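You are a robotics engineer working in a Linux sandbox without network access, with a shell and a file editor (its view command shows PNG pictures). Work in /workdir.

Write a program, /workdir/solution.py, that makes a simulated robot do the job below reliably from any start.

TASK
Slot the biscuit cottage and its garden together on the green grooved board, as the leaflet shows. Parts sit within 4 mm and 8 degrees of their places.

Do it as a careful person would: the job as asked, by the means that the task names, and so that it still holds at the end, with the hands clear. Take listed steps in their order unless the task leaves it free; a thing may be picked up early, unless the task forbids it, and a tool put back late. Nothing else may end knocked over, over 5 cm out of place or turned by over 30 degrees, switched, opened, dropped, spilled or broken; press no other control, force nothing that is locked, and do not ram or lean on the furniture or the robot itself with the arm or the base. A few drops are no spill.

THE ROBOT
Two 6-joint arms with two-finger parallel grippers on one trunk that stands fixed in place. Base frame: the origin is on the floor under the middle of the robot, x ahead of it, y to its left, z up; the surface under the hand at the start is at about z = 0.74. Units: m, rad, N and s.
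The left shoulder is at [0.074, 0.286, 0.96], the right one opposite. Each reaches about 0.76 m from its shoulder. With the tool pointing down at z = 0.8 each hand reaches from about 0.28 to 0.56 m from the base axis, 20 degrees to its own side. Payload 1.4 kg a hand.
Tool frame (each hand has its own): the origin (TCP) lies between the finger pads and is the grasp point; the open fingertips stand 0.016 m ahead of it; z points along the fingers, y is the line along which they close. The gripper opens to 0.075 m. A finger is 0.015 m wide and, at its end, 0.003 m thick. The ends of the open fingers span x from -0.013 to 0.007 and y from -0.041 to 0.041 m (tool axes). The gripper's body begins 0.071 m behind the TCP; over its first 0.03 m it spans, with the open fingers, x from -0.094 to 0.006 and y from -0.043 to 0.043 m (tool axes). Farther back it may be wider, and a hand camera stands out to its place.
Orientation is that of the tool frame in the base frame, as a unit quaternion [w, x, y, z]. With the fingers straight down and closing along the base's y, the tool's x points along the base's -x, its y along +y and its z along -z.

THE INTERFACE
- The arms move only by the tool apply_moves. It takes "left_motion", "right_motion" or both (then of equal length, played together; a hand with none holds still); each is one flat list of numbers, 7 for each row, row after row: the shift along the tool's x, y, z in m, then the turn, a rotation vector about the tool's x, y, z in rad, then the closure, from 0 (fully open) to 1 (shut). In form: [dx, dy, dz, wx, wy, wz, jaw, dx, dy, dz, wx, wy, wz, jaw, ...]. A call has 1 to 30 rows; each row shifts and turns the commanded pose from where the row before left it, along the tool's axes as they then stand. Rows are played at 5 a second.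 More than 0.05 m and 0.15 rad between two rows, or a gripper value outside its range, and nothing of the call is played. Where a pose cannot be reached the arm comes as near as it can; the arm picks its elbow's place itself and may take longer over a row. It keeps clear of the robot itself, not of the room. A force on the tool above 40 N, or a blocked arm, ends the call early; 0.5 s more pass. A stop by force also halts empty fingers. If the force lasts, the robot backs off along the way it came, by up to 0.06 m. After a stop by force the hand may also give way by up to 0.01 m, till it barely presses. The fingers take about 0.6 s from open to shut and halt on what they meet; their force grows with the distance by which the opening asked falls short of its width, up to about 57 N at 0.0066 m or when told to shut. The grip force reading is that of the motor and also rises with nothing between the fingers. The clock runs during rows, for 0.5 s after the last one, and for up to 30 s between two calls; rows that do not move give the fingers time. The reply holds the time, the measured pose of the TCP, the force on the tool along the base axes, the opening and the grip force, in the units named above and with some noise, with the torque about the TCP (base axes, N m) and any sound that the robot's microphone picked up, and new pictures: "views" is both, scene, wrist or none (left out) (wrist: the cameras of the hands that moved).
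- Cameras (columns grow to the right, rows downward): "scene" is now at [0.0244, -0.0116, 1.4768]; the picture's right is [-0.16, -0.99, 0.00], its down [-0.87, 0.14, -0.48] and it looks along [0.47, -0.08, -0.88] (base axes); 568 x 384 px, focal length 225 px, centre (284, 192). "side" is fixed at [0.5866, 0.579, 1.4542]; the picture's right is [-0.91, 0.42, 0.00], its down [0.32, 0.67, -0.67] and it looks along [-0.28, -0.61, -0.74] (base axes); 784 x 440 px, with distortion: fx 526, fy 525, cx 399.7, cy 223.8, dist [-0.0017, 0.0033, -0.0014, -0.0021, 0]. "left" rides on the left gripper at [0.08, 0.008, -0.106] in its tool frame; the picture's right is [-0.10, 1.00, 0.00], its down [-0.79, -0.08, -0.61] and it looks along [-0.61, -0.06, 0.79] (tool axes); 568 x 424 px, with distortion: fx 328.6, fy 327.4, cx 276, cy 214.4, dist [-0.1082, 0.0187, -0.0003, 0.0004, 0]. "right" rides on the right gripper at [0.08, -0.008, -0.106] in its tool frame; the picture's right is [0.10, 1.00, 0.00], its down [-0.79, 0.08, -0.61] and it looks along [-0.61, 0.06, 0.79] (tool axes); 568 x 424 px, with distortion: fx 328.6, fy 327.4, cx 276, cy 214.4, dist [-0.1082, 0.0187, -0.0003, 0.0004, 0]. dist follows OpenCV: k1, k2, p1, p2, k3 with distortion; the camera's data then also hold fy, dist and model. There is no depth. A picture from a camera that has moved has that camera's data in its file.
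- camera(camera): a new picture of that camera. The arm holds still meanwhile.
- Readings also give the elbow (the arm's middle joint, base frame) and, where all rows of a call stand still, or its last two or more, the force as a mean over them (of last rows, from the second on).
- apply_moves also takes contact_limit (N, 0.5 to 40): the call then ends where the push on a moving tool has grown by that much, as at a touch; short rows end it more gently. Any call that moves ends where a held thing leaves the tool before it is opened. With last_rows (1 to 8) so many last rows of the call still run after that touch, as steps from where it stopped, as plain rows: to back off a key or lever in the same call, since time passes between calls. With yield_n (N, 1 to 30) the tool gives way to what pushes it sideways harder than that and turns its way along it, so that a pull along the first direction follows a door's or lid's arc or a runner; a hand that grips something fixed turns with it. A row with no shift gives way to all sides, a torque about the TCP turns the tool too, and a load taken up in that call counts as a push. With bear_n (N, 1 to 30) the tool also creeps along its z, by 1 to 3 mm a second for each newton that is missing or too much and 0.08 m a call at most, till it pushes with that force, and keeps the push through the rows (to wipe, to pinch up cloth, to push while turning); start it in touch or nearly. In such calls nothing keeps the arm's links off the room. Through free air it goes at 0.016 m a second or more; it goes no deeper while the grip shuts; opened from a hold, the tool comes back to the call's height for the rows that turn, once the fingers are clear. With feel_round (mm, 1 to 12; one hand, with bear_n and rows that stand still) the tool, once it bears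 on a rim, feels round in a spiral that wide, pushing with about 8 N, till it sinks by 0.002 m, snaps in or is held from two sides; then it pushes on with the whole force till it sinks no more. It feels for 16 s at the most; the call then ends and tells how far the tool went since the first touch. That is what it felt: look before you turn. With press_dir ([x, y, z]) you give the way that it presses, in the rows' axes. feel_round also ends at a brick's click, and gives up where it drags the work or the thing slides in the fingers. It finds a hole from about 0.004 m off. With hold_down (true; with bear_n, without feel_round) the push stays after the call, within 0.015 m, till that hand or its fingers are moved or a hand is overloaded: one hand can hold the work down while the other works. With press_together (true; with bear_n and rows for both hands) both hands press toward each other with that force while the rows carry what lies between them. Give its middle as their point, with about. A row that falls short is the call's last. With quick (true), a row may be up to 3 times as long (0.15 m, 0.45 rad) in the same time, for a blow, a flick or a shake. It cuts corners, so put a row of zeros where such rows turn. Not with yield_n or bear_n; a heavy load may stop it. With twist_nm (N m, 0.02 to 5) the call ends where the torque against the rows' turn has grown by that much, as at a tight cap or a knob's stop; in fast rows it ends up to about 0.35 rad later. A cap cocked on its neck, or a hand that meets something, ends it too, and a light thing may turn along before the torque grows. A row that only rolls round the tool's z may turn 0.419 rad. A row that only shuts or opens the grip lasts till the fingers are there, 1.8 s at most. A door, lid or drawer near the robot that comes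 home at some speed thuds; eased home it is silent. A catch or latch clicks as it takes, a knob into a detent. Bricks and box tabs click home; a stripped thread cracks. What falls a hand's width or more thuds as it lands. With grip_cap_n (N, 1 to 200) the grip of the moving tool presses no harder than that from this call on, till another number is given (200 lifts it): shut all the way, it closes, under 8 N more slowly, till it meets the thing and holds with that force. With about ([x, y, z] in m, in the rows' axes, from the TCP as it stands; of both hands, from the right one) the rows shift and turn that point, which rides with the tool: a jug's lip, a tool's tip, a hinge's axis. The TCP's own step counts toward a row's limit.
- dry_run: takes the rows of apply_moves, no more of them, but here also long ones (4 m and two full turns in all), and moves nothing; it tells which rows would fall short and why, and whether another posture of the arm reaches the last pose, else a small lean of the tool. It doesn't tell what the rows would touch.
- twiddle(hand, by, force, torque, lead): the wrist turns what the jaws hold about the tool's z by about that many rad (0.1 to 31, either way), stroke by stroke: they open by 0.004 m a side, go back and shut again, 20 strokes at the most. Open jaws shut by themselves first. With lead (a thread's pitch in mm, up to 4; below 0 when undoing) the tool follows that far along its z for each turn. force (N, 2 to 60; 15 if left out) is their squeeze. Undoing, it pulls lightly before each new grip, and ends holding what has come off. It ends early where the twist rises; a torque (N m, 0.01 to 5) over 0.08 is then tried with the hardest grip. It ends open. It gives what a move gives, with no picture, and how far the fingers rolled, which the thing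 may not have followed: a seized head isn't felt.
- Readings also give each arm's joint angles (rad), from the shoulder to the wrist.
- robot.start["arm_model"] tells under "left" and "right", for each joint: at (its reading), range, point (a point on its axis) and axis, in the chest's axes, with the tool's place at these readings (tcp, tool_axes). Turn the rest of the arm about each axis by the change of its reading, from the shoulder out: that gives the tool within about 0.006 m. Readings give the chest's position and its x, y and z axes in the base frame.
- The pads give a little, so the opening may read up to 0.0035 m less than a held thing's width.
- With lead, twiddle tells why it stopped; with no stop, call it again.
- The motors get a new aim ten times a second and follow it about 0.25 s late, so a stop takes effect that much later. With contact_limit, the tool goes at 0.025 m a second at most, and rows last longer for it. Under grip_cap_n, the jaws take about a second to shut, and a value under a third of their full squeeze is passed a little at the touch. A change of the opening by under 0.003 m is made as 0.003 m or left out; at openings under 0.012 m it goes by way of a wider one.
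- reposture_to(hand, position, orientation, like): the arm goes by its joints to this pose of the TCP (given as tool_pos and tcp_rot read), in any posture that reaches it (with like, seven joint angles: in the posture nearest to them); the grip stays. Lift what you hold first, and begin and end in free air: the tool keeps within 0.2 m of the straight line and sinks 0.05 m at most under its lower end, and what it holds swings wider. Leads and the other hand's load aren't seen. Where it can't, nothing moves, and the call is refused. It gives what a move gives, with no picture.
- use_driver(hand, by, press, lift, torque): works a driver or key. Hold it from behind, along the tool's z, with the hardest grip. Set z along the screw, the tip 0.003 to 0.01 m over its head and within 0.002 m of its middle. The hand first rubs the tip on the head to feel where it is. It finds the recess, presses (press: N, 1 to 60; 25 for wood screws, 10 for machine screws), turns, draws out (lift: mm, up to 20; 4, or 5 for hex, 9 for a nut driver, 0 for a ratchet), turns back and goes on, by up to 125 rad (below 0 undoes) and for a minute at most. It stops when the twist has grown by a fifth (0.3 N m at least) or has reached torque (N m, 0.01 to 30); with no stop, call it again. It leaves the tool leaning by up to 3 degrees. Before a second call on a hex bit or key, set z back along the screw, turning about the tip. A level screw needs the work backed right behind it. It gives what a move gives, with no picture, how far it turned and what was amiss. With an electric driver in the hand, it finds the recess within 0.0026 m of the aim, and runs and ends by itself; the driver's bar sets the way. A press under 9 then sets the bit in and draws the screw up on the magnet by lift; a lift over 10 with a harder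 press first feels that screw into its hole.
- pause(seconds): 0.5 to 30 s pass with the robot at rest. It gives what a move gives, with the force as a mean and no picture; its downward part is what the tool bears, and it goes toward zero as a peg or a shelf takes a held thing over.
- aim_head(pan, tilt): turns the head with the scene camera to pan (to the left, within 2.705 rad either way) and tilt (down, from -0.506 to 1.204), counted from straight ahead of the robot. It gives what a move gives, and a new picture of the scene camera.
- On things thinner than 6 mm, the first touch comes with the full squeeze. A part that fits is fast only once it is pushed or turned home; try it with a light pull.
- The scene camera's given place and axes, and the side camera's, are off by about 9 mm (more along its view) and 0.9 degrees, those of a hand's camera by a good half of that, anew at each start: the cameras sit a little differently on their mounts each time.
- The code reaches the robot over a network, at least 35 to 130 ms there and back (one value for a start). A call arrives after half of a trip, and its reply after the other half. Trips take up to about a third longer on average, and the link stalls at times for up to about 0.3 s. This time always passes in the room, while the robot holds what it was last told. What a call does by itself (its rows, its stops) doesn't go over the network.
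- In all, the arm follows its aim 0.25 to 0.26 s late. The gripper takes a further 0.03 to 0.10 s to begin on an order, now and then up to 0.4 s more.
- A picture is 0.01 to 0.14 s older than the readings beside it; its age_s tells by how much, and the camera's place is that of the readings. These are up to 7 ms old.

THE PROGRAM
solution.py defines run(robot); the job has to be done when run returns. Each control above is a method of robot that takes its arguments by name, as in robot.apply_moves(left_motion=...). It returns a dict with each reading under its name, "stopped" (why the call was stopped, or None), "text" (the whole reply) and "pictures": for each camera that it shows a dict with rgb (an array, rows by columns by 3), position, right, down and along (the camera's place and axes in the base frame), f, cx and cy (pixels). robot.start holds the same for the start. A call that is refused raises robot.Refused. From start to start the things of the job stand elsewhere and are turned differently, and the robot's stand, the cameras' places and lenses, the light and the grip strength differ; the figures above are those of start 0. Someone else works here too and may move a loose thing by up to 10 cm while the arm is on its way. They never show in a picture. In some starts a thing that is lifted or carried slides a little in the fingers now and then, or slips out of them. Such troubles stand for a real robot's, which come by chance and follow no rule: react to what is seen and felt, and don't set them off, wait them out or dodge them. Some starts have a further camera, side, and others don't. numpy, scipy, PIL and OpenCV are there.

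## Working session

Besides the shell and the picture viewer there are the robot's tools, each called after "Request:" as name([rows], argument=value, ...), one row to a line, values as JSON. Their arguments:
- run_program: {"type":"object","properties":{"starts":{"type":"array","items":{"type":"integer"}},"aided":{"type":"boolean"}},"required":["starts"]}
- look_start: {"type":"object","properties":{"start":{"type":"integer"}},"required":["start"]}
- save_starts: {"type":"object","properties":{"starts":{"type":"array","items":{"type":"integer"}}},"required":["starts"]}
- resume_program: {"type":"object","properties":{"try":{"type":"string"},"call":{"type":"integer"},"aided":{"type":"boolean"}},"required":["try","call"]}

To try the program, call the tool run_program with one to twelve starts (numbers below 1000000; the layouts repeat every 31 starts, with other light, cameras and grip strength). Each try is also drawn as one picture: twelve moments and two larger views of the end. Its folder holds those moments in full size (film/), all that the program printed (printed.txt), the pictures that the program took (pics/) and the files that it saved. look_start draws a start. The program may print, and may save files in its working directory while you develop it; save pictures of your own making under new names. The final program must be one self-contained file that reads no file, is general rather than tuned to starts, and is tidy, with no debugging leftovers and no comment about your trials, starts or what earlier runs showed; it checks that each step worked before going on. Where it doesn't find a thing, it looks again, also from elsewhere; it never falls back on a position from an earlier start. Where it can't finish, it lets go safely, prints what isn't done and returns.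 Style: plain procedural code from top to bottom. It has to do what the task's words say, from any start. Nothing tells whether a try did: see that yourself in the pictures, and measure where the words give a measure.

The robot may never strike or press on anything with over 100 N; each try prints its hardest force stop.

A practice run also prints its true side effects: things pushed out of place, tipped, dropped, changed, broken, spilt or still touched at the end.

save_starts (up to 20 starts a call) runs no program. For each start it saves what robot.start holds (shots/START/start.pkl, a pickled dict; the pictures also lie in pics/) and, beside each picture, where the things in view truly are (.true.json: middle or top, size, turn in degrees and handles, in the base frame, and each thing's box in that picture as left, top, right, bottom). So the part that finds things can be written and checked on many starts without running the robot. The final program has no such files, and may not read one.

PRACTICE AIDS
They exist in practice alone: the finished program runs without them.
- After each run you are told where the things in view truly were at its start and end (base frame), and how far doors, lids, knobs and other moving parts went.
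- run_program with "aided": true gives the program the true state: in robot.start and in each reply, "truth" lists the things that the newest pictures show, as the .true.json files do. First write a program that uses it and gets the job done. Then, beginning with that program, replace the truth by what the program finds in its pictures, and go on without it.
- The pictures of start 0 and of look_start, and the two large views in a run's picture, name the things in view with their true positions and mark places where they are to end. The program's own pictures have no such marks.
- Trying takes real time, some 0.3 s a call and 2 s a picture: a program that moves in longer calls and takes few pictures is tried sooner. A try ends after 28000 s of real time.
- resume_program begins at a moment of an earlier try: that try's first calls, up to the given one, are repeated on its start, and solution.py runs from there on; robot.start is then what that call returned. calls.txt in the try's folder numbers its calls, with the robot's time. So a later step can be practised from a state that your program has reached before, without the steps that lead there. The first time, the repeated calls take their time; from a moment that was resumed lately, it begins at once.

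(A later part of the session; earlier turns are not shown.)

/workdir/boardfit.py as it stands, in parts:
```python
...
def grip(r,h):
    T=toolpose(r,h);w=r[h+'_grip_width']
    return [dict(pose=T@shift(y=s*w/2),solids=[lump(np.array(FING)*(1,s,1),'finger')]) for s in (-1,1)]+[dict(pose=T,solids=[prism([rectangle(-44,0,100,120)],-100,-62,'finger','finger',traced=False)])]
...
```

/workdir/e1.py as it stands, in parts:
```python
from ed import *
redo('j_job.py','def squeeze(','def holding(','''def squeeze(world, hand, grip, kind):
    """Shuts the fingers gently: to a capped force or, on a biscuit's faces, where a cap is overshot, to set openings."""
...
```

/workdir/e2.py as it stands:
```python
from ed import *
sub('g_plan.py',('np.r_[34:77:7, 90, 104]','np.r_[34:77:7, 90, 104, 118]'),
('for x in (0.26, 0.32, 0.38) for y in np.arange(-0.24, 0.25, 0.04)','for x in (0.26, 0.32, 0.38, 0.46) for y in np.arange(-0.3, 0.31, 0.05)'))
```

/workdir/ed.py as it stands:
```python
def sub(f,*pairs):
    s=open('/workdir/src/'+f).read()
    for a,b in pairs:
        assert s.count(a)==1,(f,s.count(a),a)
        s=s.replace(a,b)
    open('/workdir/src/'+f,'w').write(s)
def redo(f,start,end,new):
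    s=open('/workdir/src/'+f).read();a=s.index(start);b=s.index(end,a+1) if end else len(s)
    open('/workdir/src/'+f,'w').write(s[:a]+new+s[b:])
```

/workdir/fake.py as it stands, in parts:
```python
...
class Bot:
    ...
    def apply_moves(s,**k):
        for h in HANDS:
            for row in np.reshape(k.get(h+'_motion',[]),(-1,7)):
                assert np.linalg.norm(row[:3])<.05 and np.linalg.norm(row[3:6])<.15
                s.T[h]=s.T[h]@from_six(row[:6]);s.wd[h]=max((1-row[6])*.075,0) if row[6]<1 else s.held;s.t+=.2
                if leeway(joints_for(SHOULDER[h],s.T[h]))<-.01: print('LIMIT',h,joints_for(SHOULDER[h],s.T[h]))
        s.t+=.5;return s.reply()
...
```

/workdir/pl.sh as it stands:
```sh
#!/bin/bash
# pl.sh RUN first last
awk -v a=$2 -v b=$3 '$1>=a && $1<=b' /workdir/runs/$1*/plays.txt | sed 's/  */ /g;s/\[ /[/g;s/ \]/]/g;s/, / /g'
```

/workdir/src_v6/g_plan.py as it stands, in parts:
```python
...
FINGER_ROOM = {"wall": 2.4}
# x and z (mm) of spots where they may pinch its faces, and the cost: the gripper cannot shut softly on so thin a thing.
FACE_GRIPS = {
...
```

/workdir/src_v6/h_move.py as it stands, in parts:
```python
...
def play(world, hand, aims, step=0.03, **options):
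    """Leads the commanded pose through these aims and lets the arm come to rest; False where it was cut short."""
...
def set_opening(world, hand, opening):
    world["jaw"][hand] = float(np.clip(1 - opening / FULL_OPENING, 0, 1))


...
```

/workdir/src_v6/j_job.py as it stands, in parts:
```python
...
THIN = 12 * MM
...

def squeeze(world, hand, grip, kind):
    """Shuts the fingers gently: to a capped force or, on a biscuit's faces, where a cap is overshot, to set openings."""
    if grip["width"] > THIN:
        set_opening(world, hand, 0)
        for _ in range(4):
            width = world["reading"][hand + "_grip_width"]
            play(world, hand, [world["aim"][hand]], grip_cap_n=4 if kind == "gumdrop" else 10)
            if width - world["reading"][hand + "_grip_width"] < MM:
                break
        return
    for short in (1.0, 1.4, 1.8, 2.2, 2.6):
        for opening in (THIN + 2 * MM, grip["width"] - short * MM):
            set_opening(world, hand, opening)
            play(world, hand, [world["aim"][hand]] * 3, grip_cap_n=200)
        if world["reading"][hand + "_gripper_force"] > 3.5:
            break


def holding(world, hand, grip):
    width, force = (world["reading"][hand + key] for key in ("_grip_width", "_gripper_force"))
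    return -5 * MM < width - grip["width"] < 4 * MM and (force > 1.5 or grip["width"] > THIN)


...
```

Request:
resume_program(try="037_start87", call=70)

```text
start 87: the program ran to its end; ended at 525 s after 280 calls; force stops 0; side effects: cot wall2 is still touched; picture: runs/047_start87/film.png
truly, at the start (base frame, m): grooved board middle [0.437, -0.092, 0.747], turned 178.0 degrees; wall biscuit middle [0.544, 0.163, 0.778], turned -98.0 degrees; wall biscuit middle [0.503, 0.168, 0.778], turned -98.0 degrees; gable biscuit middle [0.628, 0.152, 0.807], turned -98.0 degrees; gable biscuit middle [0.586, 0.157, 0.807], turned -98.0 degrees; cleft tree biscuit middle [0.577, -0.371, 0.784], turned -86.0 degrees; pointed tree biscuit middle [0.616, -0.277, 0.793], turned -86.0 degrees; frog biscuit middle [0.571, -0.279, 0.775], turned -86.0 degrees; toadstool biscuit middle [0.532, -0.374, 0.772], turned -86.0 degrees; fence biscuit middle [0.487, -0.377, 0.767], turned -86.0 degrees; fence biscuit middle [0.481, -0.285, 0.767], turned -86.0 degrees; fence biscuit middle [0.442, -0.38, 0.767], turned -86.0 degrees; fence biscuit middle [0.436, -0.288, 0.767], turned -86.0 degrees; gate biscuit middle [0.526, -0.282, 0.771], turned -86.0 degrees; roof biscuit middle [0.407, 0.155, 0.744], turned -85.0 degrees; roof biscuit middle [0.319, 0.158, 0.744], turned -87.0 degrees
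truly, at the end (base frame, m): grooved board middle [0.437, -0.092, 0.747], turned 178.0 degrees; wall biscuit middle [0.54, 0.163, 0.778], turned -98.0 degrees; wall biscuit middle [0.499, 0.171, 0.778], turned -98.0 degrees; gable biscuit middle [0.623, 0.152, 0.807], turned -98.0 degrees; gable biscuit middle [0.581, 0.158, 0.807], turned -98.0 degrees; cleft tree biscuit middle [0.354, -0.145, 0.781], turned -1.0 degrees; pointed tree biscuit middle [0.616, -0.277, 0.793], turned -86.0 degrees; frog biscuit middle [0.571, -0.279, 0.775], turned -86.0 degrees; toadstool biscuit middle [0.532, -0.374, 0.772], turned -86.0 degrees; fence biscuit middle [0.487, -0.377, 0.767], turned -86.0 degrees; fence biscuit middle [0.481, -0.285, 0.767], turned -86.0 degrees; fence biscuit middle [0.442, -0.38, 0.767], turned -86.0 degrees; fence biscuit middle [0.436, -0.288, 0.767], turned -86.0 degrees; gate biscuit middle [0.526, -0.282, 0.771], turned -86.0 degrees; roof biscuit middle [0.407, 0.155, 0.744], turned -85.0 degrees; roof biscuit middle [0.319, 0.158, 0.744], turned -87.0 degrees
23.7>5.7:7.7/10.7 24.3>6.9:7.7/6.5 23.7>5.7:7.7/12.5 24.3>6.9:7.7/6.9 23.4>5.0:7.7/13.1 24.0>6.2:7.7/7.6 24.6>5.5:7.7/14.0 24.0>6.2:7.7/7.9 24.6>5.5:7.7/13.5 24.0>6.2:7.7/7.8 24.6>5.5:7.4/13.7 24.0>6.2:7.7/8.2 24.3>6.9:7.7/5.5 23.7>5.7:7.7/11.1 24.3>6.9:7.7/6.9 24.6>5.5:7.7/13.5 24.0>6.2:7.7/8.0 24.3>6.9:7.7/4.8 23.7>5.7:7.7/11.7 24.3>6.9:7.7/6.9 23.4>5.0:7.7/13.3 24.3>6.9:7.7/7.3 24.6>5.5:7.7/13.2 24.0>6.2:7.7/8.0 24.6>5.5:7.4/13.6 24.0>6.2:7.7/8.0 24.3>6.9:7.7/4.8 23.7>5.7:7.7/12.0 24.3>6.9:7.7/6.8 24.6>5.5:7.7/13.1 24.0>6.2:7.7/7.7 24.3>6.9:7.7/4.7 23.7>5.7:7.7/12.2 24.3>6.9:7.7/7.5 24.6>5.5:7.7/13.7 24.0>6.2:7.7/8.0 24.6>5.5:7.4/13.4 24.0>6.2:7.7/7.8 24.3>6.9:7.7/4.7 23.7>5.7:7.7/12.2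 24.3>6.9:7.7/7.2 24.6>5.5:7.7/13.4 24.0>6.2:7.7/7.9 24.3>6.9:7.7/5.0 23.7>5.7:7.7/12.3 24.3>6.9:7.7/7.4 24.6>5.5:7.7/13.5 24.0>6.2:7.7/7.5 24.3>6.9:7.7/4.4 23.7>5.7:7.7/12.6 24.3>6.9:7.7/7.2 24.6>5.5:7.7/12.9 24.0>6.2:7.7/8.1 24.3>6.9:7.7/5.2 23.7>5.7:7.7/11.7 24.3>6.9:7.7/6.8 24.6>5.5:7.7/13.8 24.0>6.2:7.7/7.4 24.3>6.9:7.7/5.0 23.7>5.7:7.7/12.3 24.3>6.9:7.7/6.7 24.6>5.5:7.7/13.0 24.0>6.2:7.7/7.8 24.3>6.9:7.7/5.0 23.7>5.7:7.7/12.5 24.3>6.9:7.7/6.6 24.6>5.5:7.7/13.1 24.0>6.2:7.7/8.1 24.3>6.9:7.7/5.0 23.7>5.7:7.7/12.1
```

```bash
cd /workdir && cat > solution.py <<'E'
import numpy as np
def run(robot):
    rng=np.random.default_rng(0)
    def go(o):
        r=robot.apply_moves(**{h+'_motion':[0,0,0,0,0,0,1-x/75]*3 for h,x in zip(('left','right'),o)})
        return np.array([r[h+'_grip_width']*1e3 for h in ('left','right')])
    E=[];V=[]
    for i in range(40):
        go([24,24]);go(rng.uniform(8.5,9.7,2));a=go([24,24]);aim=4.7+2*((a-7.35)%1);b=go(aim+.45);E.append(b-aim);V.append(b)
    E=np.array(E);print('mean',E.mean(0).round(2),'min',E.min(0).round(2),'max',E.max(0).round(2),np.unique(np.round(V,1)))
E
```

```text
(no output)
```

Request:
run_program(starts=[52,94,98])

```text
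start 52: the program ran to its end; ended at 234 s after 160 calls; force stops 0; side effects: none; picture: runs/048_start52/film.png
truly, at the start (base frame, m): grooved board middle [0.379, -0.068, 0.747], turned -95.0 degrees; wall biscuit middle [0.439, 0.207, 0.778], turned -89.0 degrees; wall biscuit middle [0.397, 0.207, 0.778], turned -89.0 degrees; gable biscuit middle [0.523, 0.209, 0.807], turned -89.0 degrees; gable biscuit middle [0.481, 0.208, 0.807], turned -89.0 degrees; cleft tree biscuit middle [0.385, -0.386, 0.784], turned -93.0 degrees; pointed tree biscuit middle [0.434, -0.297, 0.793], turned -93.0 degrees; frog biscuit middle [0.389, -0.295, 0.775], turned -93.0 degrees; toadstool biscuit middle [0.34, -0.384, 0.772], turned -93.0 degrees; fence biscuit middle [0.295, -0.382, 0.767], turned -93.0 degrees; fence biscuit middle [0.299, -0.29, 0.767], turned -93.0 degrees; fence biscuit middle [0.25, -0.38, 0.767], turned -93.0 degrees; fence biscuit middle [0.254, -0.288, 0.767], turned -93.0 degrees; gate biscuit middle [0.344, -0.292, 0.771], turned -93.0 degrees; roof biscuit middle [0.308, 0.2, 0.744], turned -87.0 degrees; roof biscuit middle [0.213, 0.204, 0.744], turned -86.0 degrees
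truly, at the end (base frame, m): grooved board middle [0.379, -0.068, 0.747], turned -95.0 degrees; wall biscuit middle [0.439, 0.207, 0.778], turned -89.0 degrees; wall biscuit middle [0.397, 0.207, 0.778], turned -89.0 degrees; gable biscuit middle [0.523, 0.209, 0.807], turned -89.0 degrees; gable biscuit middle [0.481, 0.208, 0.807], turned -89.0 degrees; cleft tree biscuit middle [0.385, -0.386, 0.784], turned -93.0 degrees; pointed tree biscuit middle [0.434, -0.297, 0.793], turned -93.0 degrees; frog biscuit middle [0.389, -0.295, 0.775], turned -93.0 degrees; toadstool biscuit middle [0.34, -0.384, 0.772], turned -93.0 degrees; fence biscuit middle [0.295, -0.382, 0.767], turned -93.0 degrees; fence biscuit middle [0.299, -0.29, 0.767], turned -93.0 degrees; fence biscuit middle [0.25, -0.38, 0.767], turned -93.0 degrees; fence biscuit middle [0.254, -0.288, 0.767], turned -93.0 degrees; gate biscuit middle [0.344, -0.292, 0.771], turned -93.0 degrees; roof biscuit middle [0.308, 0.2, 0.744], turned -87.0 degrees; roof biscuit middle [0.213, 0.204, 0.744], turned -86.0 degrees
mean [ 0.01 -0.07] min [-0.3 -0.3] max [0.4 0.4] [5.1 5.4 5.8 6.1 6.4 6.7 7. ]

start 94: the program ran to its end; ended at 224 s after 160 calls; force stops 0; side effects: none; picture: runs/048_start94/film.png
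truly, at the start (base frame, m): grooved board middle [0.421, 0.026, 0.747], turned 5.0 degrees; wall biscuit middle [0.493, 0.27, 0.778], turned -102.0 degrees; wall biscuit middle [0.452, 0.279, 0.778], turned -102.0 degrees; gable biscuit middle [0.575, 0.253, 0.807], turned -102.0 degrees; gable biscuit middle [0.534, 0.262, 0.807], turned -102.0 degrees; cleft tree biscuit middle [0.509, -0.353, 0.784], turned -93.0 degrees; pointed tree biscuit middle [0.558, -0.264, 0.793], turned -93.0 degrees; frog biscuit middle [0.513, -0.262, 0.775], turned -93.0 degrees; toadstool biscuit middle [0.464, -0.351, 0.772], turned -93.0 degrees; fence biscuit middle [0.419, -0.349, 0.767], turned -93.0 degrees; fence biscuit middle [0.423, -0.257, 0.767], turned -93.0 degrees; fence biscuit middle [0.374, -0.347, 0.767], turned -93.0 degrees; fence biscuit middle [0.378, -0.255, 0.767], turned -93.0 degrees; gate biscuit middle [0.468, -0.259, 0.771], turned -93.0 degrees; roof biscuit middle [0.359, 0.244, 0.744], turned -85.0 degrees; roof biscuit middle [0.263, 0.27, 0.744], turned -91.0 degrees
truly, at the end (base frame, m): grooved board middle [0.421, 0.026, 0.747], turned 5.0 degrees; wall biscuit middle [0.493, 0.27, 0.778], turned -102.0 degrees; wall biscuit middle [0.452, 0.279, 0.778], turned -102.0 degrees; gable biscuit middle [0.575, 0.253, 0.807], turned -102.0 degrees; gable biscuit middle [0.534, 0.262, 0.807], turned -102.0 degrees; cleft tree biscuit middle [0.509, -0.353, 0.784], turned -93.0 degrees; pointed tree biscuit middle [0.558, -0.264, 0.793], turned -93.0 degrees; frog biscuit middle [0.513, -0.262, 0.775], turned -93.0 degrees; toadstool biscuit middle [0.464, -0.351, 0.772], turned -93.0 degrees; fence biscuit middle [0.419, -0.349, 0.767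], turned -93.0 degrees; fence biscuit middle [0.423, -0.257, 0.767], turned -93.0 degrees; fence biscuit middle [0.374, -0.347, 0.767], turned -93.0 degrees; fence biscuit middle [0.378, -0.255, 0.767], turned -93.0 degrees; gate biscuit middle [0.468, -0.259, 0.771], turned -93.0 degrees; roof biscuit middle [0.359, 0.244, 0.744], turned -85.0 degrees; roof biscuit middle [0.263, 0.27, 0.744], turned -91.0 degrees
mean [-0.02  0.02] min [-0.3 -0.2] max [0.3 0.3] [4.6 4.8 5.1 5.3 5.5 5.7 5.9 6.2 6.4 6.6]

start 98: the program ran to its end; ended at 220 s after 160 calls; force stops 0; side effects: none; picture: runs/048_start98/film.png
truly, at the start (base frame, m): grooved board middle [0.374, -0.005, 0.747], turned -86.0 degrees; wall biscuit middle [0.429, 0.265, 0.778], turned -82.0 degrees; wall biscuit middle [0.388, 0.259, 0.778], turned -82.0 degrees; gable biscuit middle [0.513, 0.276, 0.807], turned -82.0 degrees; gable biscuit middle [0.471, 0.27, 0.807], turned -82.0 degrees; cleft tree biscuit middle [0.481, -0.346, 0.784], turned -94.0 degrees; pointed tree biscuit middle [0.533, -0.258, 0.793], turned -94.0 degrees; frog biscuit middle [0.488, -0.254, 0.775], turned -94.0 degrees; toadstool biscuit middle [0.437, -0.343, 0.772], turned -94.0 degrees; fence biscuit middle [0.392, -0.34, 0.767], turned -94.0 degrees; fence biscuit middle [0.398, -0.248, 0.767], turned -94.0 degrees; fence biscuit middle [0.347, -0.337, 0.767], turned -94.0 degrees; fence biscuit middle [0.353, -0.245, 0.767], turned -94.0 degrees; gate biscuit middle [0.443, -0.251, 0.771], turned -94.0 degrees; roof biscuit middle [0.309, 0.233, 0.744], turned -99.0 degrees; roof biscuit middle [0.223, 0.228, 0.744], turned -87.0 degrees
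truly, at the end (base frame, m): grooved board middle [0.374, -0.005, 0.747], turned -86.0 degrees; wall biscuit middle [0.429, 0.265, 0.778], turned -82.0 degrees; wall biscuit middle [0.388, 0.259, 0.778], turned -82.0 degrees; gable biscuit middle [0.513, 0.276, 0.807], turned -82.0 degrees; gable biscuit middle [0.471, 0.27, 0.807], turned -82.0 degrees; cleft tree biscuit middle [0.481, -0.346, 0.784], turned -94.0 degrees; pointed tree biscuit middle [0.533, -0.258, 0.793], turned -94.0 degrees; frog biscuit middle [0.488, -0.254, 0.775], turned -94.0 degrees; toadstool biscuit middle [0.437, -0.343, 0.772], turned -94.0 degrees; fence biscuit middle [0.392, -0.34, 0.767], turned -94.0 degrees; fence biscuit middle [0.398, -0.248, 0.767], turned -94.0 degrees; fence biscuit middle [0.347, -0.337, 0.767], turned -94.0 degrees; fence biscuit middle [0.353, -0.245, 0.767], turned -94.0 degrees; gate biscuit middle [0.443, -0.251, 0.771], turned -94.0 degrees; roof biscuit middle [0.309, 0.233, 0.744], turned -99.0 degrees; roof biscuit middle [0.223, 0.228, 0.744], turned -87.0 degrees
mean [0.06 0.05] min [-0.3 -0.1] max [0.3 0.3] [4.9 5.1 5.3 5.5 5.7 5.9 6.1 6.3 6.5 6.7 6.8]
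```

```bash
cd /workdir && python3 - <<'E'
from ed import *
redo('j_job.py','def squeeze(','def holding(','''def squeeze(world, hand, grip, kind):
    """Shuts the fingers gently: to a capped force or, on a biscuit's faces, where a cap is overshot, to a set opening.

    The jaws go by whole millimetres from where they stand, by twice that when under 10 mm, and make up any
    rest with a jerk; so the opening asked for lies just over one of these steps."""
    if grip["width"] < THIN:
        set_opening(world, hand, 5.15 * MM + 2 * ((world["reading"][hand + "_grip_width"] - 0.35 * MM) % MM))
        play(world, hand, [world["aim"][hand]] * 4, grip_cap_n=200)
        return
    set_opening(world, hand, 0)
    for _ in range(4):
        width = world["reading"][hand + "_grip_width"]
        play(world, hand, [world["aim"][hand]], grip_cap_n=4 if kind == "gumdrop" else 10)
        if width - world["reading"][hand + "_grip_width"] < MM:
            break


''')
sub('g_plan.py',("and the cost: the gripper cannot shut softly on so thin a thing.","and the cost: held so, it can swivel in the fingers."))
E
for r in 037_start88 039_start94 039_start99; do echo == $r; grep -n -B12 -A3 "left the tool" runs/$r/dev.txt | grep -A16 "TAKE roof\|took True 0.05" | sed 's/  */ /g' | cut -c1-170 | head -14; done
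```

```text
== 037_start88
235- 542 TAKE roof 1 left edge-42 at [-10. 0. 16.] tilt 0 cost 1.1 to board [-80. 36.] call 266
236- 547 travel left True [0.288 0.243 0.787] lead [-0.4 -0.9 1.2] [ 0. -0.2 -0.1] call 267
237- 548 pic 51 left roof 1 0.98 rel 1.7 own [ 0.3 -0.2 -0. ] [ 0. 0. -0.1] 
238- 550 reach True [ 0.1 2.2 -0.5] [-0.5 0. 0.2] call 272
239- 551 reach True [-1.6 -0.2 -1.2] [ 0.3 -0.2 -0.1] call 273
240- 551 reach True [ 0.7 -0.7 0.5] [ 0.3 -0.1 -0.3] call 274
241- 555 squeezed 56.3 9.8
242- 556 reach True [ 2.4 -2.4 3.2] [ 0.1 0.1 -0.5] call 277
243- 556 took True 0.0563 9.7 call 277
244: 563 !! call 278 apply_moves stopped in row 21 (left hand): the held thing left the tool; the commanded pose is now the measured one []
245- 563 travel left False [0.473 0.076 0.875] lead [0. 0. 0.] [0. 0. 0.] call 278
246- 563 set False roof 1 misfit [88.8 9.8] pre call 278 t 583.5
247- 564 SEEK roof 1 [469. 63. 861.] call 279
== 039_start94
333- 746 TAKE roof 2 left edge+0 at [-0. 0. 16.] tilt 0 cost 0.0 to board [-80. 36.] call 360
334- 754 travel left True [0.265 0.266 0.789] lead [-0.8 2.8 3.3] [-0.2 -0.1 -0.2] call 362
335- 755 pic 90 left roof 2 0.89 rel 1.3 own [ 0.1 0.1 -0. ] [0. 0. 0.] 
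336- 756 reach True [-0.2 0.2 0.1] [-0.1 0.1 0.2] call 364
337- 757 reach True [-0.6 0.7 0.8] [-0.4 -0. -0. ] call 365
338- 758 reach True [-0.6 0.3 0.6] [ 0. -0.2 -0.6] call 366
339- 761 squeezed 56.8 7.6
340- 763 reach True [0.5 1.1 3.1] [-0.3 0. 0.1] call 369
341- 763 took True 0.0568 7.9 call 369
342- 772 travel right True [ 0.335 -0.317 1.15 ] lead [-0.3 -1.6 0.4] [ 0.5 0.3 -0.1] call 370
343: 785 !! call 372 apply_moves stopped in row 13 (left hand): the held thing left the tool; the commanded pose is now the measured one []
344- 785 travel left False [0.324 0.041 0.927] lead [0. 0. 0.] [0. 0. 0.] call 372
345- 785 set False roof 2 misfit [93.8 0.4] pre call 372 t 665.9
346- 786 SEEK roof 2 [332. 42. 915.] call 373
== 039_start99
347- 812 TAKE roof 1 left edge+0 at [-0. 0. 16.] tilt 0 cost 0.0 to board [-10. 36.] call 381
348- 820 travel left True [0.405 0.216 0.789] lead [0.2 1.6 2.6] [-0.5 0.1 -0.1] call 383
349- 821 pic 92 left roof 1 0.96 rel 1.8 own [-0. -0.5 -0. ] [0. 0. 0.] 
350- 822 reach True [-0.2 1.2 2.6] [-0.5 -0.3 0.1] call 385
351- 824 reach True [-0.1 0.7 1. ] [0. 0.1 0.1] call 387
352- 824 reach True [ 0.3 0.6 -0.7] [ 0.2 0.1 -0.3] call 388
353- 828 squeezed 56.6 11.1
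354- 831 reach True [ 0.4 -0.6 -1.7] [ 0.1 0.1 -0.3] call 392
355- 831 took True 0.0566 10.9 call 392
356- 835 travel right True [ 0.324 -0.317 1.148] lead [-1.1 -0.9 -1.8] [-0. 0.1 -0.2] call 393
357: 841 !! call 394 apply_moves stopped in row 15 (left hand): the held thing left the tool; the commanded pose is now the measured one []
358- 841 travel left False [ 0.366 -0.047 0.919] lead [0. 0. 0.] [0. 0. 0.] call 394
359- 841 set False roof 1 misfit [96. 9.6] pre call 394 t 738.2
360- 841 SEEK roof 1 [366. -55. 907.] call 395
```

```bash
cd /workdir && for r in runs/03[0-79]_*; do [ -f $r/dev.txt ] && grep -H -B1 -A1 "left the tool" $r/dev.txt | grep -A1 "left the tool" | grep -E "travel" | sed 's/  */ /g;s/runs\///' | cut -c1-100; done; echo; for r in runs/03[579]_*; do grep -H -E "pic .* (roof|wall|gable|fence|gate|frog|toad|cleft|point|gumd).* own" $r/dev.txt | python3 -c "
import sys,re
for l in sys.stdin:
    m=re.search(r'(\d+_start\d+).*pic (\d+) (\w+) +(.*?) ([\d.]+) rel .* own \[(.*?)\] \[(.*?)\]',l)
    if m:
        a=[float(x) for x in m[6].split()];b=[float(x) for x in m[7].split()]
        if float(m[5])>.75 and (max(map(abs,a))>5 or max(map(abs,b))>7): print(m[1],m[2],m[4],m[5],a,b)
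"; done | head -60; sed -n 1,12p runs/039_start99/plays.txt >/dev/null; ./pl.sh 039_start99 392 395 | cut -c1-200
```

```text
030_start56/dev.txt-1134 travel right False [ 0.441 -0.347 0.848] lead [0. 0. 0.] [0. 0. 0.] call 53
037_start88/dev.txt- 563 travel left False [0.473 0.076 0.875] lead [0. 0. 0.] [0. 0. 0.] call 278
039_start94/dev.txt- 785 travel left False [0.324 0.041 0.927] lead [0. 0. 0.] [0. 0. 0.] call 372
039_start99/dev.txt- 841 travel left False [ 0.366 -0.047 0.919] lead [0. 0. 0.] [0. 0. 0.] call 394

035_start42 15 gumdrop 1 0.93 [1.7, -5.7, 0.0] [0.0, 0.0, 7.6]
035_start43 17 gumdrop 1 0.95 [2.2, -2.4, 0.0] [0.0, 0.0, 7.6]
035_start49 16 gumdrop 2 0.85 [0.1, -2.1, 0.0] [0.0, 0.0, 9.7]
035_start52 15 gumdrop 1 0.92 [-6.8, -2.5, 0.0] [0.0, 0.0, 8.6]
035_start53 65 roof 1 0.99 [-1.1, 5.5, 0.0] [-0.0, -0.0, -0.6]
035_start60 15 gumdrop 1 0.79 [-3.5, -1.2, 0.0] [0.0, -0.0, 8.4]
037_start31 63 roof 1 0.91 [-1.5, 5.4, -0.0] [-0.0, -0.0, -0.8]
037_start31 105 fence 1 0.82 [0.9, 5.6, 3.5] [0.1, -0.4, 0.3]
037_start50 15 gumdrop 1 0.8 [-0.1, -1.2, 0.0] [-0.0, 0.0, -8.5]
037_start50 16 gumdrop 2 0.86 [-1.8, -5.3, 0.0] [-0.0, 0.0, -9.1]
037_start50 84 gate 5 0.86 [0.1, -2.6, -3.0] [-11.7, -0.0, 0.1]
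037_start74 15 gumdrop 1 0.93 [-3.9, 0.1, 0.0] [0.0, 0.0, 8.4]
037_start74 20 cleft tree 8 0.83 [0.1, 25.0, 0.0] [23.2, -0.1, -0.2]
037_start74 95 gate 5 0.83 [-0.2, -2.3, -1.1] [-9.3, 0.1, -0.1]
037_start80 16 gumdrop 2 0.94 [-7.9, -0.4, 0.0] [0.0, -0.0, 9.0]
037_start80 118 fence 3 0.85 [0.0, -0.3, 2.3] [12.2, 0.1, -0.2]
037_start80 121 fence 3 0.86 [-0.2, 0.6, -0.6] [14.4, 0.5, -3.2]
037_start84 53 roof 2 0.97 [-1.6, 5.9, 0.0] [-0.0, -0.0, -0.8]
037_start88 25 wall 1 0.95 [-0.4, -10.2, 0.6] [-17.3, 0.2, 0.2]
037_start91 15 gumdrop 1 0.89 [-6.2, 1.0, 0.0] [-0.0, 0.0, 8.7]
039_start100 27 wall 1 0.77 [7.2, -2.7, -7.8] [-9.2, 0.3, -7.1]
039_start100 28 wall 1 0.79 [-2.2, -5.3, 0.8] [-0.7, 0.1, 1.2]
039_start101 146 fence 1 0.79 [-0.9, -7.5, 4.7] [-6.9, -1.7, 2.3]
039_start94 21 cleft tree 8 0.83 [-1.3, -0.7, 0.4] [-7.1, 1.0, -4.3]
039_start94 142 gumdrop 2 0.9 [2.0, -0.1, 6.6] [-0.1, 0.9, -0.0]
039_start95 15 gumdrop 1 0.83 [-3.6, 1.5, 0.0] [0.0, 0.0, 9.1]
039_start96 15 gumdrop 1 0.79 [-7.4, -1.0, 0.0] [0.0, 0.0, 8.3]
039_start96 39 pointed tree 9 0.79 [0.2, 5.2, -0.6] [2.3, -0.2, 0.6]
039_start98 15 gumdrop 1 0.89 [-2.5, -0.9, 0.0] [-0.0, 0.0, 7.7]
039_start98 82 roof 2 0.9 [-3.7, 5.8, 0.0] [-0.0, -0.0, -1.0]
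039_start98 197 fence 1 0.87 [-0.1, -4.6, -4.8] [21.0, 0.2, 0.3]
392 l t 729.5 pos [411.1 216.4 780.2] lead [0.6 -0.2 2.4] [0. -0.4 -0.1] dq [-1. -9. 3. -1. 1. 1.] q [-0.11 0.56 1.96 0.64 -0.01 -1.81] F [0.9 0.0 -1.3] 56.6 10.9
393 r t 733.2 pos [327.2 -313.9 1146.5] lead [-0.9 -0.8 1.9] [-0.2 0.1 0.1] dq [-5. 3. -12. 11. 4. -6.] q [-0.05 -0.57 1.83 0.9 0.01 -0.08] F [0.1 0.2 -1.4] 66.2 0.1
394 l t 738.2 pos [372.3 -42.5 921.2] lead [0. 0. 0.] [0. 0. 0.] dq [0. 0. 0. 0. 0. 0.] q [-0.62 0.53 1.51 0.72 -0.39 -0.95] F [-7.7 4.4 -1.7] 27.6 0.0
395 l t 739.4 pos [371.6 -43.4 921.5] lead [0.7 0.9 -0.3] [0. 0. 0.] dq [3. 1. 0. 0. -1. 3.] q [-0.63 0.53 1.51 0.72 -0.39 -0.95] F [0.4 -0.7 0.2] 66.4 0.2
```

```bash
cd /workdir && python3 - <<'E'
import glob,re
for d in sorted(glob.glob('runs/03[579]_*')):
    L=open(d+'/dev.txt').read().split('\n');o=[]
    for i,l in enumerate(L):
        if 'TAKE roof' in l:
            t=next(j for j in range(i,len(L)) if ' took' in L[j])
            if 'True' not in L[t]: continue
            n=' '.join(l.split()[2:4]);rz=[x for x in L[i:t] if 'reach' in x]
            z=re.search(r'\[(.*?)\]',rz[-2])[1].split()[2]
            p=[x for x in L[t:t+14] if 'pic' in x and n in x][:1]
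            o.append('%s z%s F%s '%(l.split()[5],z,L[t].split()[4])+(re.sub(r' +',' ',p[0].split('own')[1]) if p else 'LOST'))
    print(d[5:],' | '.join(o))
E
```

```text
035_start42 edge-14 z-2.4 F8.9  [ 1.1 -0.3 1.5] [-0.5 -0.4 0. ] TRUE-EST [-1.7 -0.6 0. ] tilt 56/33 | edge-7 z-0.1 F10.5  [ 0.5 -0.2 -1.4] [-0.1 -0.1 -0.5] TRUE-EST [ 1.3 -1.3 0.9] tilt 57/33
035_start43 edge-21 z-4.6 F6.1  [ 0.2 -0.5 0.2] [-0.2 0.1 -0.2] TRUE-EST [-0.5 -2.5 3.6] tilt 80/10 | edge+0 z0.1 F10.3  [ 0.5 -0.3 0. ] [-0. -0. -0.1]  | edge-49 z-1.1 F11.0  [-0.7 0.2 -0.3] [-0.2 0.8 0. ] TRUE-EST [-0.3 1.5 2.8] tilt 124/34
035_start49 edge-35 z0.9 F11.7  [-0.7 -0.2 -1.9] [-0.1 0.9 0.4] TRUE-EST [ 0.7 -2.4 3. ] tilt 80/10
035_start52 edge-28 z-1.7 F10.9  [ 0.3 -0.2 1.6] [-0.2 -0.8 0.1] TRUE-EST [-0.2 -0. 0.7] tilt 57/34 | edge+0 z-0.2 F11.8  [ 0.1 0.3 -0. ] [ 0.5 -0.4 0. ] TRUE-EST [ 0.7 -0.8 0.5] tilt 123/33
035_start53 edge-42 z-2.5 F12.0  [ 2.2 -0.4 2.9] [-0.6 -0.5 0.1] TRUE-EST [ 0.4 -0.2 -0. ] tilt 57/33 | edge+0 z0.5 F6.1  [-0.4 -0.1 -0.9] [-0. -0. -0.1] TRUE-EST [ 1.1 -1.1 1. ] tilt 56/34
035_start57 edge-49 z0.1 F10.4  [ 0.3 -0. 0.3] [-0.4 0.6 0.1] TRUE-EST [ 0.8 -1.2 0.3] tilt 55/34 | edge-14 z0.3 F10.8  [-0.2 -0. -1.3] [ 0.1 1.2 -0.4] TRUE-EST [ 0.1 1.1 -0.4] tilt 56/34
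035_start59 edge-14 z-1.3 F7.6  [ 1.3 -0.2 0.1] [-0.3 -0.7 0.1] TRUE-EST [-0. -2.1 1.9] tilt 56/34 | edge+0 z-0.9 F9.9  [-0.2 0.1 -1.7] [ 0.4 -0.8 -0.1] TRUE-EST [ 3.2 -0.7 0.2] tilt 57/33
035_start60 edge-14 z-3.1 F11.8  [ 0.9 -0.2 1.6] [-0.3 -0.5 -0.1] TRUE-EST [-0.2 -1.4 -0.2] tilt 56/34 | edge-7 z0.6 F11.7  [-0.7 0.3 0. ] [ 0.9 -0.5 0.1] TRUE-EST [ 1.5 -1. 0.8] tilt 123/33
037_start31 edge-42 z-2.7 F10.7  [ 0.4 -0.3 2.2] [-0.3 -0.6 0.1] TRUE-EST [0.4 0.6 2.5] tilt 56/34 | edge+0 z0.5 F6.5  [-0.2 0.3 -0.8] [ 0.7 0.1 -0.1] TRUE-EST [-0.1 -0.1 0.7] tilt 123/33
037_start50 edge-49 z-1.4 F10.5  [ 0.6 -0.5 0.5] [ 0.6 0.2 -0.4] TRUE-EST [ 0.5 -0.5 1.4] tilt 61/29 | edge-14 z0.3 F10.1  [-0.6 -0.3 -0.5] [-0.2 0.5 -0.5] TRUE-EST [-0.1 1. 1.3] tilt 123/33
037_start74 edge-42 z0.3 F10.2  [-1.5 -0. -0.4] [-0.1 0.9 0.1] TRUE-EST [2.5 2.5 2.5] tilt 61/29 | edge-14 z1.3 F11.1  [ 0.1 -0.2 -2.2] [-0.2 1.4 -0.1] TRUE-EST [1. 1.8 1. ] tilt 123/33
037_start80 edge-42 z0.3 F12.0  [ 0.2 0.1 -1.4] [-0.3 0.1 0.4] TRUE-EST [ 1. -0.8 0.9] tilt 65/25 | edge+0 z1.1 F10.6  [ 0.7 -0.1 -2.1] [0.1 1.7 0. ] TRUE-EST [ 1. -1.8 0. ] tilt 56/34
037_start84 edge-42 z-2.4 F9.8  [ 1.5 -0.2 2.7] [-0.4 -0.9 0.3] TRUE-EST [ 0.3 -0.7 0.3] tilt 56/34 | edge-14 z0.6 F10.4  [ 0.1 -0.3 -3.8] [ 0. -0.2 -0.2] TRUE-EST [ 0.5 -0.8 0.7] tilt 57/33
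037_start87 edge-42 z-3. F10.7  [ 2.1 -0.3 -0.2] [ 0.1 0.1 -0.5] TRUE-EST [ 1.6 -0.2 1. ] tilt 64/26 | edge-14 z0.2 F10.3  [-0.4 -0.4 -1.5] [0. 0.7 0. ] TRUE-EST [0.5 0.6 1.4] tilt 123/34
037_start88 edge-42 z0.5 F9.7  [2.4 0.4 0. ] [-0. 0. 2.6]  | edge-42 z0.4 F9.7  [-0.8 0. -0.1] [-0.4 -0.3 0.1] TRUE-EST [ 1.2 -0.4 1. ] tilt 56/34
037_start91 edge-14 z-3.7 F9.7  [ 1.2 -0.3 1.6] [-0.2 -0.4 0.2] TRUE-EST [ 0.7 0.1 -0.1] tilt 56/34 | edge-7 z-0.9 F5.9  [ 1. 0.1 -0.6] [ 0.3 -0.7 0.1] TRUE-EST [1.3 0.4 0.8] tilt 123/33
039_start100 edge-35 z-2.4 F8.5  [ 1.7 -0.3 -0.5] [-0.4 0.7 0.1] TRUE-EST [-0.3 -0.4 -0.2] tilt 57/33 | edge+0 z0.9 F10.4  [ 0.8 0.1 -0.3] [-0.2 0.1 -0. ] TRUE-EST [ 2.4 -1. 0.9] tilt 56/34
039_start101 edge-28 z-4.6 F8.7  [ 0.7 -0.2 2.4] [-0.1 -0.5 0.2] TRUE-EST [-0.5 -0.9 0.9] tilt 56/34 | edge-14 z-1.2 F11.6  [-0.2 0.2 0.2] [ 0. -0.2 0. ] TRUE-EST [ 0.9 0.4 -0.4] tilt 56/34
039_start94 edge-42 z-0.6 F8.5  [-1. 0.2 -4.1] [0.1 2.8 0.3] TRUE-EST [-0.4 -0.7 0.7] tilt 57/34 | edge+0 z0.6 F7.9  [-1.2 3.3 3.4] [-5.5 0.1 2.3]  | edge-21 z0.4 F6.7  [ 0.4 -0. -3.6] [-0.2 0.7 -0.2] TRUE-EST [-0.5 -1.5 -0. ] tilt 123/33
039_start95 
039_start96 
039_start97 edge-35 z-3.2 F9.5  [ 1.4 -0.3 1.4] [-0.3 -0.7 0.2] TRUE-EST [-1.1 -0.8 1.5] tilt 56/34 | edge-14 z0.9 F10.0  [ 0.6 0.2 -0.2] [ 0. -0.6 0. ] TRUE-EST [ 0.6 -0.8 0.6] tilt 124/34
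039_start98 edge-35 z-1.8 F9.3  [ 0.9 -0.2 -0.4] [-0.2 0.3 -0.1] TRUE-EST [-0.2 -1.3 0.8] tilt 56/34 | edge+0 z-0.2 F10.3  [ 0.9 0. -0.7] [ 0.3 -0.6 -0.1] TRUE-EST [ 1.3 -1.5 0.8] tilt 123/33
039_start99 edge-35 z-2.9 F10.9  [ 1.2 -0. 2.5] [ 0.1 -0.4 0. ] TRUE-EST [-0.2 -0.8 0.2] tilt 56/34 | edge+0 z-0.7 F10.9  [-3.1 5.8 -2.1] [ 0.4 -6.1 -6.8] 
```

```bash
cd /workdir && ls runs/039_start99/film | head -20; tail -32 runs/039_start99/dev.txt | sed 's/  */ /g' | cut -c1-150; cat devw.py | head -60; cat src/c_shapes.py
```

```text
00_0s.png
01_27s.png
02_81s.png
03_109s.png
04_142s.png
05_176s.png
06_255s.png
07_317s.png
08_398s.png
09_495s.png
10_689s.png
11_777s.png
 822 reach True [-0.2 1.2 2.6] [-0.5 -0.3 0.1] call 385
 824 reach True [-0.1 0.7 1. ] [0. 0.1 0.1] call 387
 824 reach True [ 0.3 0.6 -0.7] [ 0.2 0.1 -0.3] call 388
 828 squeezed 56.6 11.1
 831 reach True [ 0.4 -0.6 -1.7] [ 0.1 0.1 -0.3] call 392
 831 took True 0.0566 10.9 call 392
 835 travel right True [ 0.324 -0.317 1.148] lead [-1.1 -0.9 -1.8] [-0. 0.1 -0.2] call 393
 841 !! call 394 apply_moves stopped in row 15 (left hand): the held thing left the tool; the commanded pose is now the measured one []
 841 travel left False [ 0.366 -0.047 0.919] lead [0. 0. 0.] [0. 0. 0.] call 394
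 841 set False roof 1 misfit [96. 9.6] pre call 394 t 738.2
 841 SEEK roof 1 [366. -55. 907.] call 395
 844 travel left True [0.319 0.323 1.153] lead [2.5 2.8 1. ] [-0. 0.4 -0.3] call 396
 846 sight roof 1 [(0.84, 396.0, -39.0), (0.75, 402.0, -36.0)]
 846 pic 93 scene roof 1 0.73 rel 7.2 own [-3.1 5.8 -2.1] [ 0.4 -6.1 -6.8] 
 849 travel right True [ 0.377 -0.056 0.889] lead [ 1.4 -2.1 0.4] [ 0.4 0. -0. ] call 398
 849 watch right True dist 252.0
 850 pic 94 right roof 1 0.89 rel 3.9 own [ 1.2 0.7 -3.5] [ 2.6 -1.8 -0.7] 
 855 travel right True [ 0.327 -0.317 1.15 ] lead [ 2.2 -1.6 -2.9] [-0.2 0.7 -0.6] call 400
 858 travel left True [0.423 0.036 0.82 ] lead [-1.6 -0.7 1.9] [ 0. 0.4 -0.1] call 401
 858 watch left True dist 232.0
 859 pic 95 left roof 1 0.99 rel 4.4 own [-1.4 -0.3 0.1] [ 0.9 1.4 -0.2] 
 859 sought True roof 1 [391. -35. 751.]
 874 FAILED roof
 884 travel left True [0.318 0.32 1.152] lead [1.9 3.4 1.2] [-0.4 0.5 0.1] call 403
 884 END t 777.1 cpu 109 open {'roof': 1, 'toadstool': 1, 'frog': 1, 'gumdrop': 2, 'gate': 1, 'fence': 4}
 884 worst ((np.float64(344.59645733032556), np.float64(11.876274793069474)), 'frog 7')
Not done: 1 x roof not in place.
Not done: 1 x toadstool not in place.
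Not done: 1 x frog not in place.
Not done: 2 x gumdrop not in place.
Not done: 1 x gate not in place.
Not done: 4 x fence not in place.
from core import *
from lib0 import start,truth
import pickle
def kind_of(t): return t['name'].replace(' biscuit','').replace('grooved ','')
def rack_pose(T,rack):
    ks={k for k,*_ in RACK_GROOVES[rack]};P=[t for t in T if kind_of(t) in ks]
    yaw=np.median([t['yaw'] for t in P]);R=turn(z=yaw*DEG)
    u=[t for t in P if sum(k==kind_of(t) for k,*_ in RACK_GROOVES[rack])==sum(kind_of(q)==kind_of(t) for q in P)]
    c=np.mean([t['centre'] for t in u],0);m=np.mean([(x,y,0) for k,x,y,_ in RACK_GROOVES[rack] if k in map(kind_of,u)],0)*MM
    return shift(*(c-carry(R,m))[:2],TABLE_Z)@R
class Fake:
    def __init__(s,st): s.start=st
def true_world(st,T=None,robot=None,s=(.5,.4)):
    T=T or st['truth'];w=new_world(robot or Fake(st));n=0
    for t in T:
        p=shift(*t['centre'][:2],TABLE_Z)@turn(z=t['yaw']*DEG)
        if kind_of(t)=='board': put(w,'board','board',None,p,on_table(*s))
        if kind_of(t)=='roof': n+=1;put(w,f'roof {n}','roof',None,p,on_table(*s))
    for r in RACK_GROOVES: put_rack(w,r,rack_pose(T,r),on_table(*s))
    return w
def view_of(w,r,c):
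    v=make_view(r['pictures'][c]);v['camera']=c+' camera'
    if c not in HANDS and v['camera'] not in w['things']: put(w,v['camera'],None,None,v['pose'],HEAD_ERROR)
    v['pose']=pose_of(w,v['camera']);return v
def show(w,v,names=None,z=2,**k):
    v['pose']=pose_of(w,v['camera']);names=names or all_but(w,[])
    return draw(v,bodies_of(w,names),occluders(w,v['camera'],names),z=z,flip=v['camera'].split()[0] in HANDS,**k)
def load(run):
    import glob
    L=pickle.load(open(glob.glob(f'/workdir/runs/{run}*/log.pkl')[0],'rb'));return L
def at(L,i,key='world'):
    import copy
    e=L[i];w=copy.deepcopy(e.get(key,e['world']));p=dict(e['pic']);p['rgb']=cv2.imdecode(p['rgb'],1)
    v=make_view(p);v['camera']=e['camera']+' camera';v['pose']=pose_of(w,v['camera'])
    w['lens']={}
    for h in HANDS:
        q=dict(next(x for x in L if x['camera']==h)['pic']);q['rgb']=cv2.imdecode(q['rgb'],1);w['lens'][h]=make_view(q)
    return w,v
# ---------------------------------------------------------------- the kit (mm)
# A standing biscuit has x along it, y through it and z up from the middle of its foot.

LAWN_TOP, RACK_TOP, RAIL = 5, 8, 9
SLOPE = np.arctan2(38, 56)
SLOPE_FRAME = shift(z=100 * MM) @ turn(y=SLOPE) @ shift(x=42.5 * MM)
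TAB = carry(SLOPE_FRAME, np.array([(7, 0, 0), (7, 0, 9), (4, 0, 13), (-4, 0, 13), (-7, 0, 9), (-7, 0, 0)]) * MM)
TIERS = [(34, 0), (34, 10), (36, 18), (23, 36), (29, 36), (17, 58), (21.5, 58)]
HALF_OUTLINES = {
    "wall": [(54, 0), (54, 60), (41.6, 60), (39.6, 57), (39.6, 30.5), (30.4, 30.5), (30.4, 57), (28.4, 60)],
    "gable": [(27, 0), (27, 11), (31.4, 17), (31.4, 31), (40.6, 31), (40.6, 17), (45, 11), (45, 0), (56, 0), (56, 62),
              *(TAB[:, ::2] / MM), (3.8, 97.4), (3.8, 115.5), (2.3, 118)],
    "cleft tree": TIERS + [(13, 72), (6.6, 72), (4.6, 69), (4.6, 38)],
    "pointed tree": [(4.6, 39), (4.6, 17), (9, 11), (9, 0)] + TIERS + [(0, 90)],
    "toadstool": [(11, 0), (11, 10), (9, 24), (22, 24), (20.3, 33.2), (15.6, 41), (8.4, 46.2), (0, 48)],
    "frog": [(22, 0), (22, 11), (27, 19.5), (19, 26.5), (21, 38.5), (18.5, 50), (14, 54), (8.5, 53.5), (4, 48.5),
             (0, 47.5)],
    "gate": [(22, 0), (22, 30), (20.3, 36.1), (15.6, 41.3), (8.4, 44.8), (0, 46)],
    "fence": [(34, 0), (34, 30), (25.5, 38), (17, 30), (8.5, 38), (0, 30)],
}
GUMDROP = np.array([(12.2, 0), (12.1, 5), (11.7, 10), (10.5, 14.5), (8.7, 18.5), (5, 21.2), (1, 22)])
ICING = {"cleft tree": "leaf", "pointed tree": "fir", "toadstool": "red", "frog": "leaf", "gate": "yellow"}
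GROOVE_LENGTH = {"wall": 115.1, "gable": 119.2, "cleft tree": 75.2, "pointed tree": 75.2, "toadstool": 29.2,
                 "frog": 51.3, "gate": 51.3, "fence": 75.2}

# Kind, x, y and heading in degrees of each groove.
BOARD_GROOVES = [("cleft tree", 82, 55.5, 0), ("wall", -81, 35.5, 90), ("wall", -9, 35.5, 90),
                 ("toadstool", -85, -52.5, 0), ("frog", 62, -34.5, 0), ("gate", 0, -91.5, 0),
                 ("fence", -132, -39.5, 90), ("fence", 132, -39.5, 90), ("fence", -72, -91.5, 0), ("fence", 72, -91.5, 0)]
RACK_GROOVES = {
    "house rack": [("wall", 0, -63, 0), ("wall", 0, -21, 0), ("gable", 0, 21, 0), ("gable", 0, 63, 0)],
    "garden rack": [("fence", -46, -90, 0), ("fence", 46, -90, 0), ("fence", -46, -45, 0), ("fence", 46, -45, 0),
                    ("gate", -46, 0, 0), ("toadstool", 46, 0, 0), ("frog", -46, 45, 0), ("cleft tree", 46, 45, 0),
                    ("pointed tree", -46, 90, 0)],
}
PLATES = ("board", *RACK_GROOVES)
PATH = [(-54, -5.5), (-45.7, -43.6), (-14.2, -65.1), (-8.6, -95), (9.9, -93), (2.3, -54.6), (-30, -32.6), (-36.6, -1.7)]


def spot(x, y, z, heading):
    return shift(x * MM, y * MM, z * MM) @ turn(z=heading * DEG)


def grooved_plate(length, width, top, grooves, paint, rail_paint):
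    return [prism([rectangle(0, 0, length, width)], 0, top, paint, paint, step=4)] + [
        prism([rectangle(0, 0, GROOVE_LENGTH[kind], 14.7)], 0, RAIL, rail_paint, paint, spot(x, y, top, heading), 4)
        for kind, x, y, heading in grooves]


SHAPES = {kind: [prism([mirrored(half)], -4, 4, ICING.get(kind, "biscuit"), "biscuit", UPRIGHT, 2.5)]
          for kind, half in HALF_OUTLINES.items()}
SHAPES["roof"] = [prism([rectangle(0, 0, 112, 58), rectangle(-35, 0, 10, 15.6)[::-1], rectangle(35, 0, 10, 15.6)[::-1]],
                        0, 8, "pink", "biscuit")]
SHAPES["gumdrop"] = [dome(GUMDROP, "red")]
SHAPES["house rack"] = grooved_plate(132, 160, RACK_TOP, RACK_GROOVES["house rack"], "rack", "rack")
SHAPES["garden rack"] = grooved_plate(182, 216, RACK_TOP, RACK_GROOVES["garden rack"], "rack", "rack")
SHAPES["board"] = grooved_plate(290, 215, LAWN_TOP, BOARD_GROOVES, "lawn", "rail") + [
    prism([ellipse(65.4, -43.5, 42.2, 33.5, 60)], LAWN_TOP, LAWN_TOP + 0.05, "pond", "pond"),
    prism([PATH], LAWN_TOP, LAWN_TOP + 0.05, "path", "path")]
SKINS = {kind: np.concatenate([solid["skin"] for solid in solids]) for kind, solids in SHAPES.items()}

# Where the parts belong in the board's frame, and the order of the leaflet's steps.
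HOUSE = spot(-45, 35.5, LAWN_TOP, 0)
PLACES = {kind: [spot(x, y, LAWN_TOP, heading) for k, x, y, heading in BOARD_GROOVES if k == kind]
          for kind, *_ in BOARD_GROOVES}
PLACES["pointed tree"] = [PLACES["cleft tree"][0] @ turn(z=90 * DEG)]
PLACES["gable"] = [HOUSE @ shift(y=y * MM) for y in (-35, 35)]
PLACES["roof"] = [HOUSE @ turn(z=side) @ SLOPE_FRAME @ turn(z=90 * DEG) for side in (0, np.pi)]
PLACES["gumdrop"] = [gable @ shift(z=108.5 * MM) for gable in PLACES["gable"]]
COVERED = ("cleft tree", "wall", "gable")
ORDER = ["cleft tree", "wall", "pointed tree", "gable", "roof", "toadstool", "frog", "gumdrop", "gate", "fence"]
```

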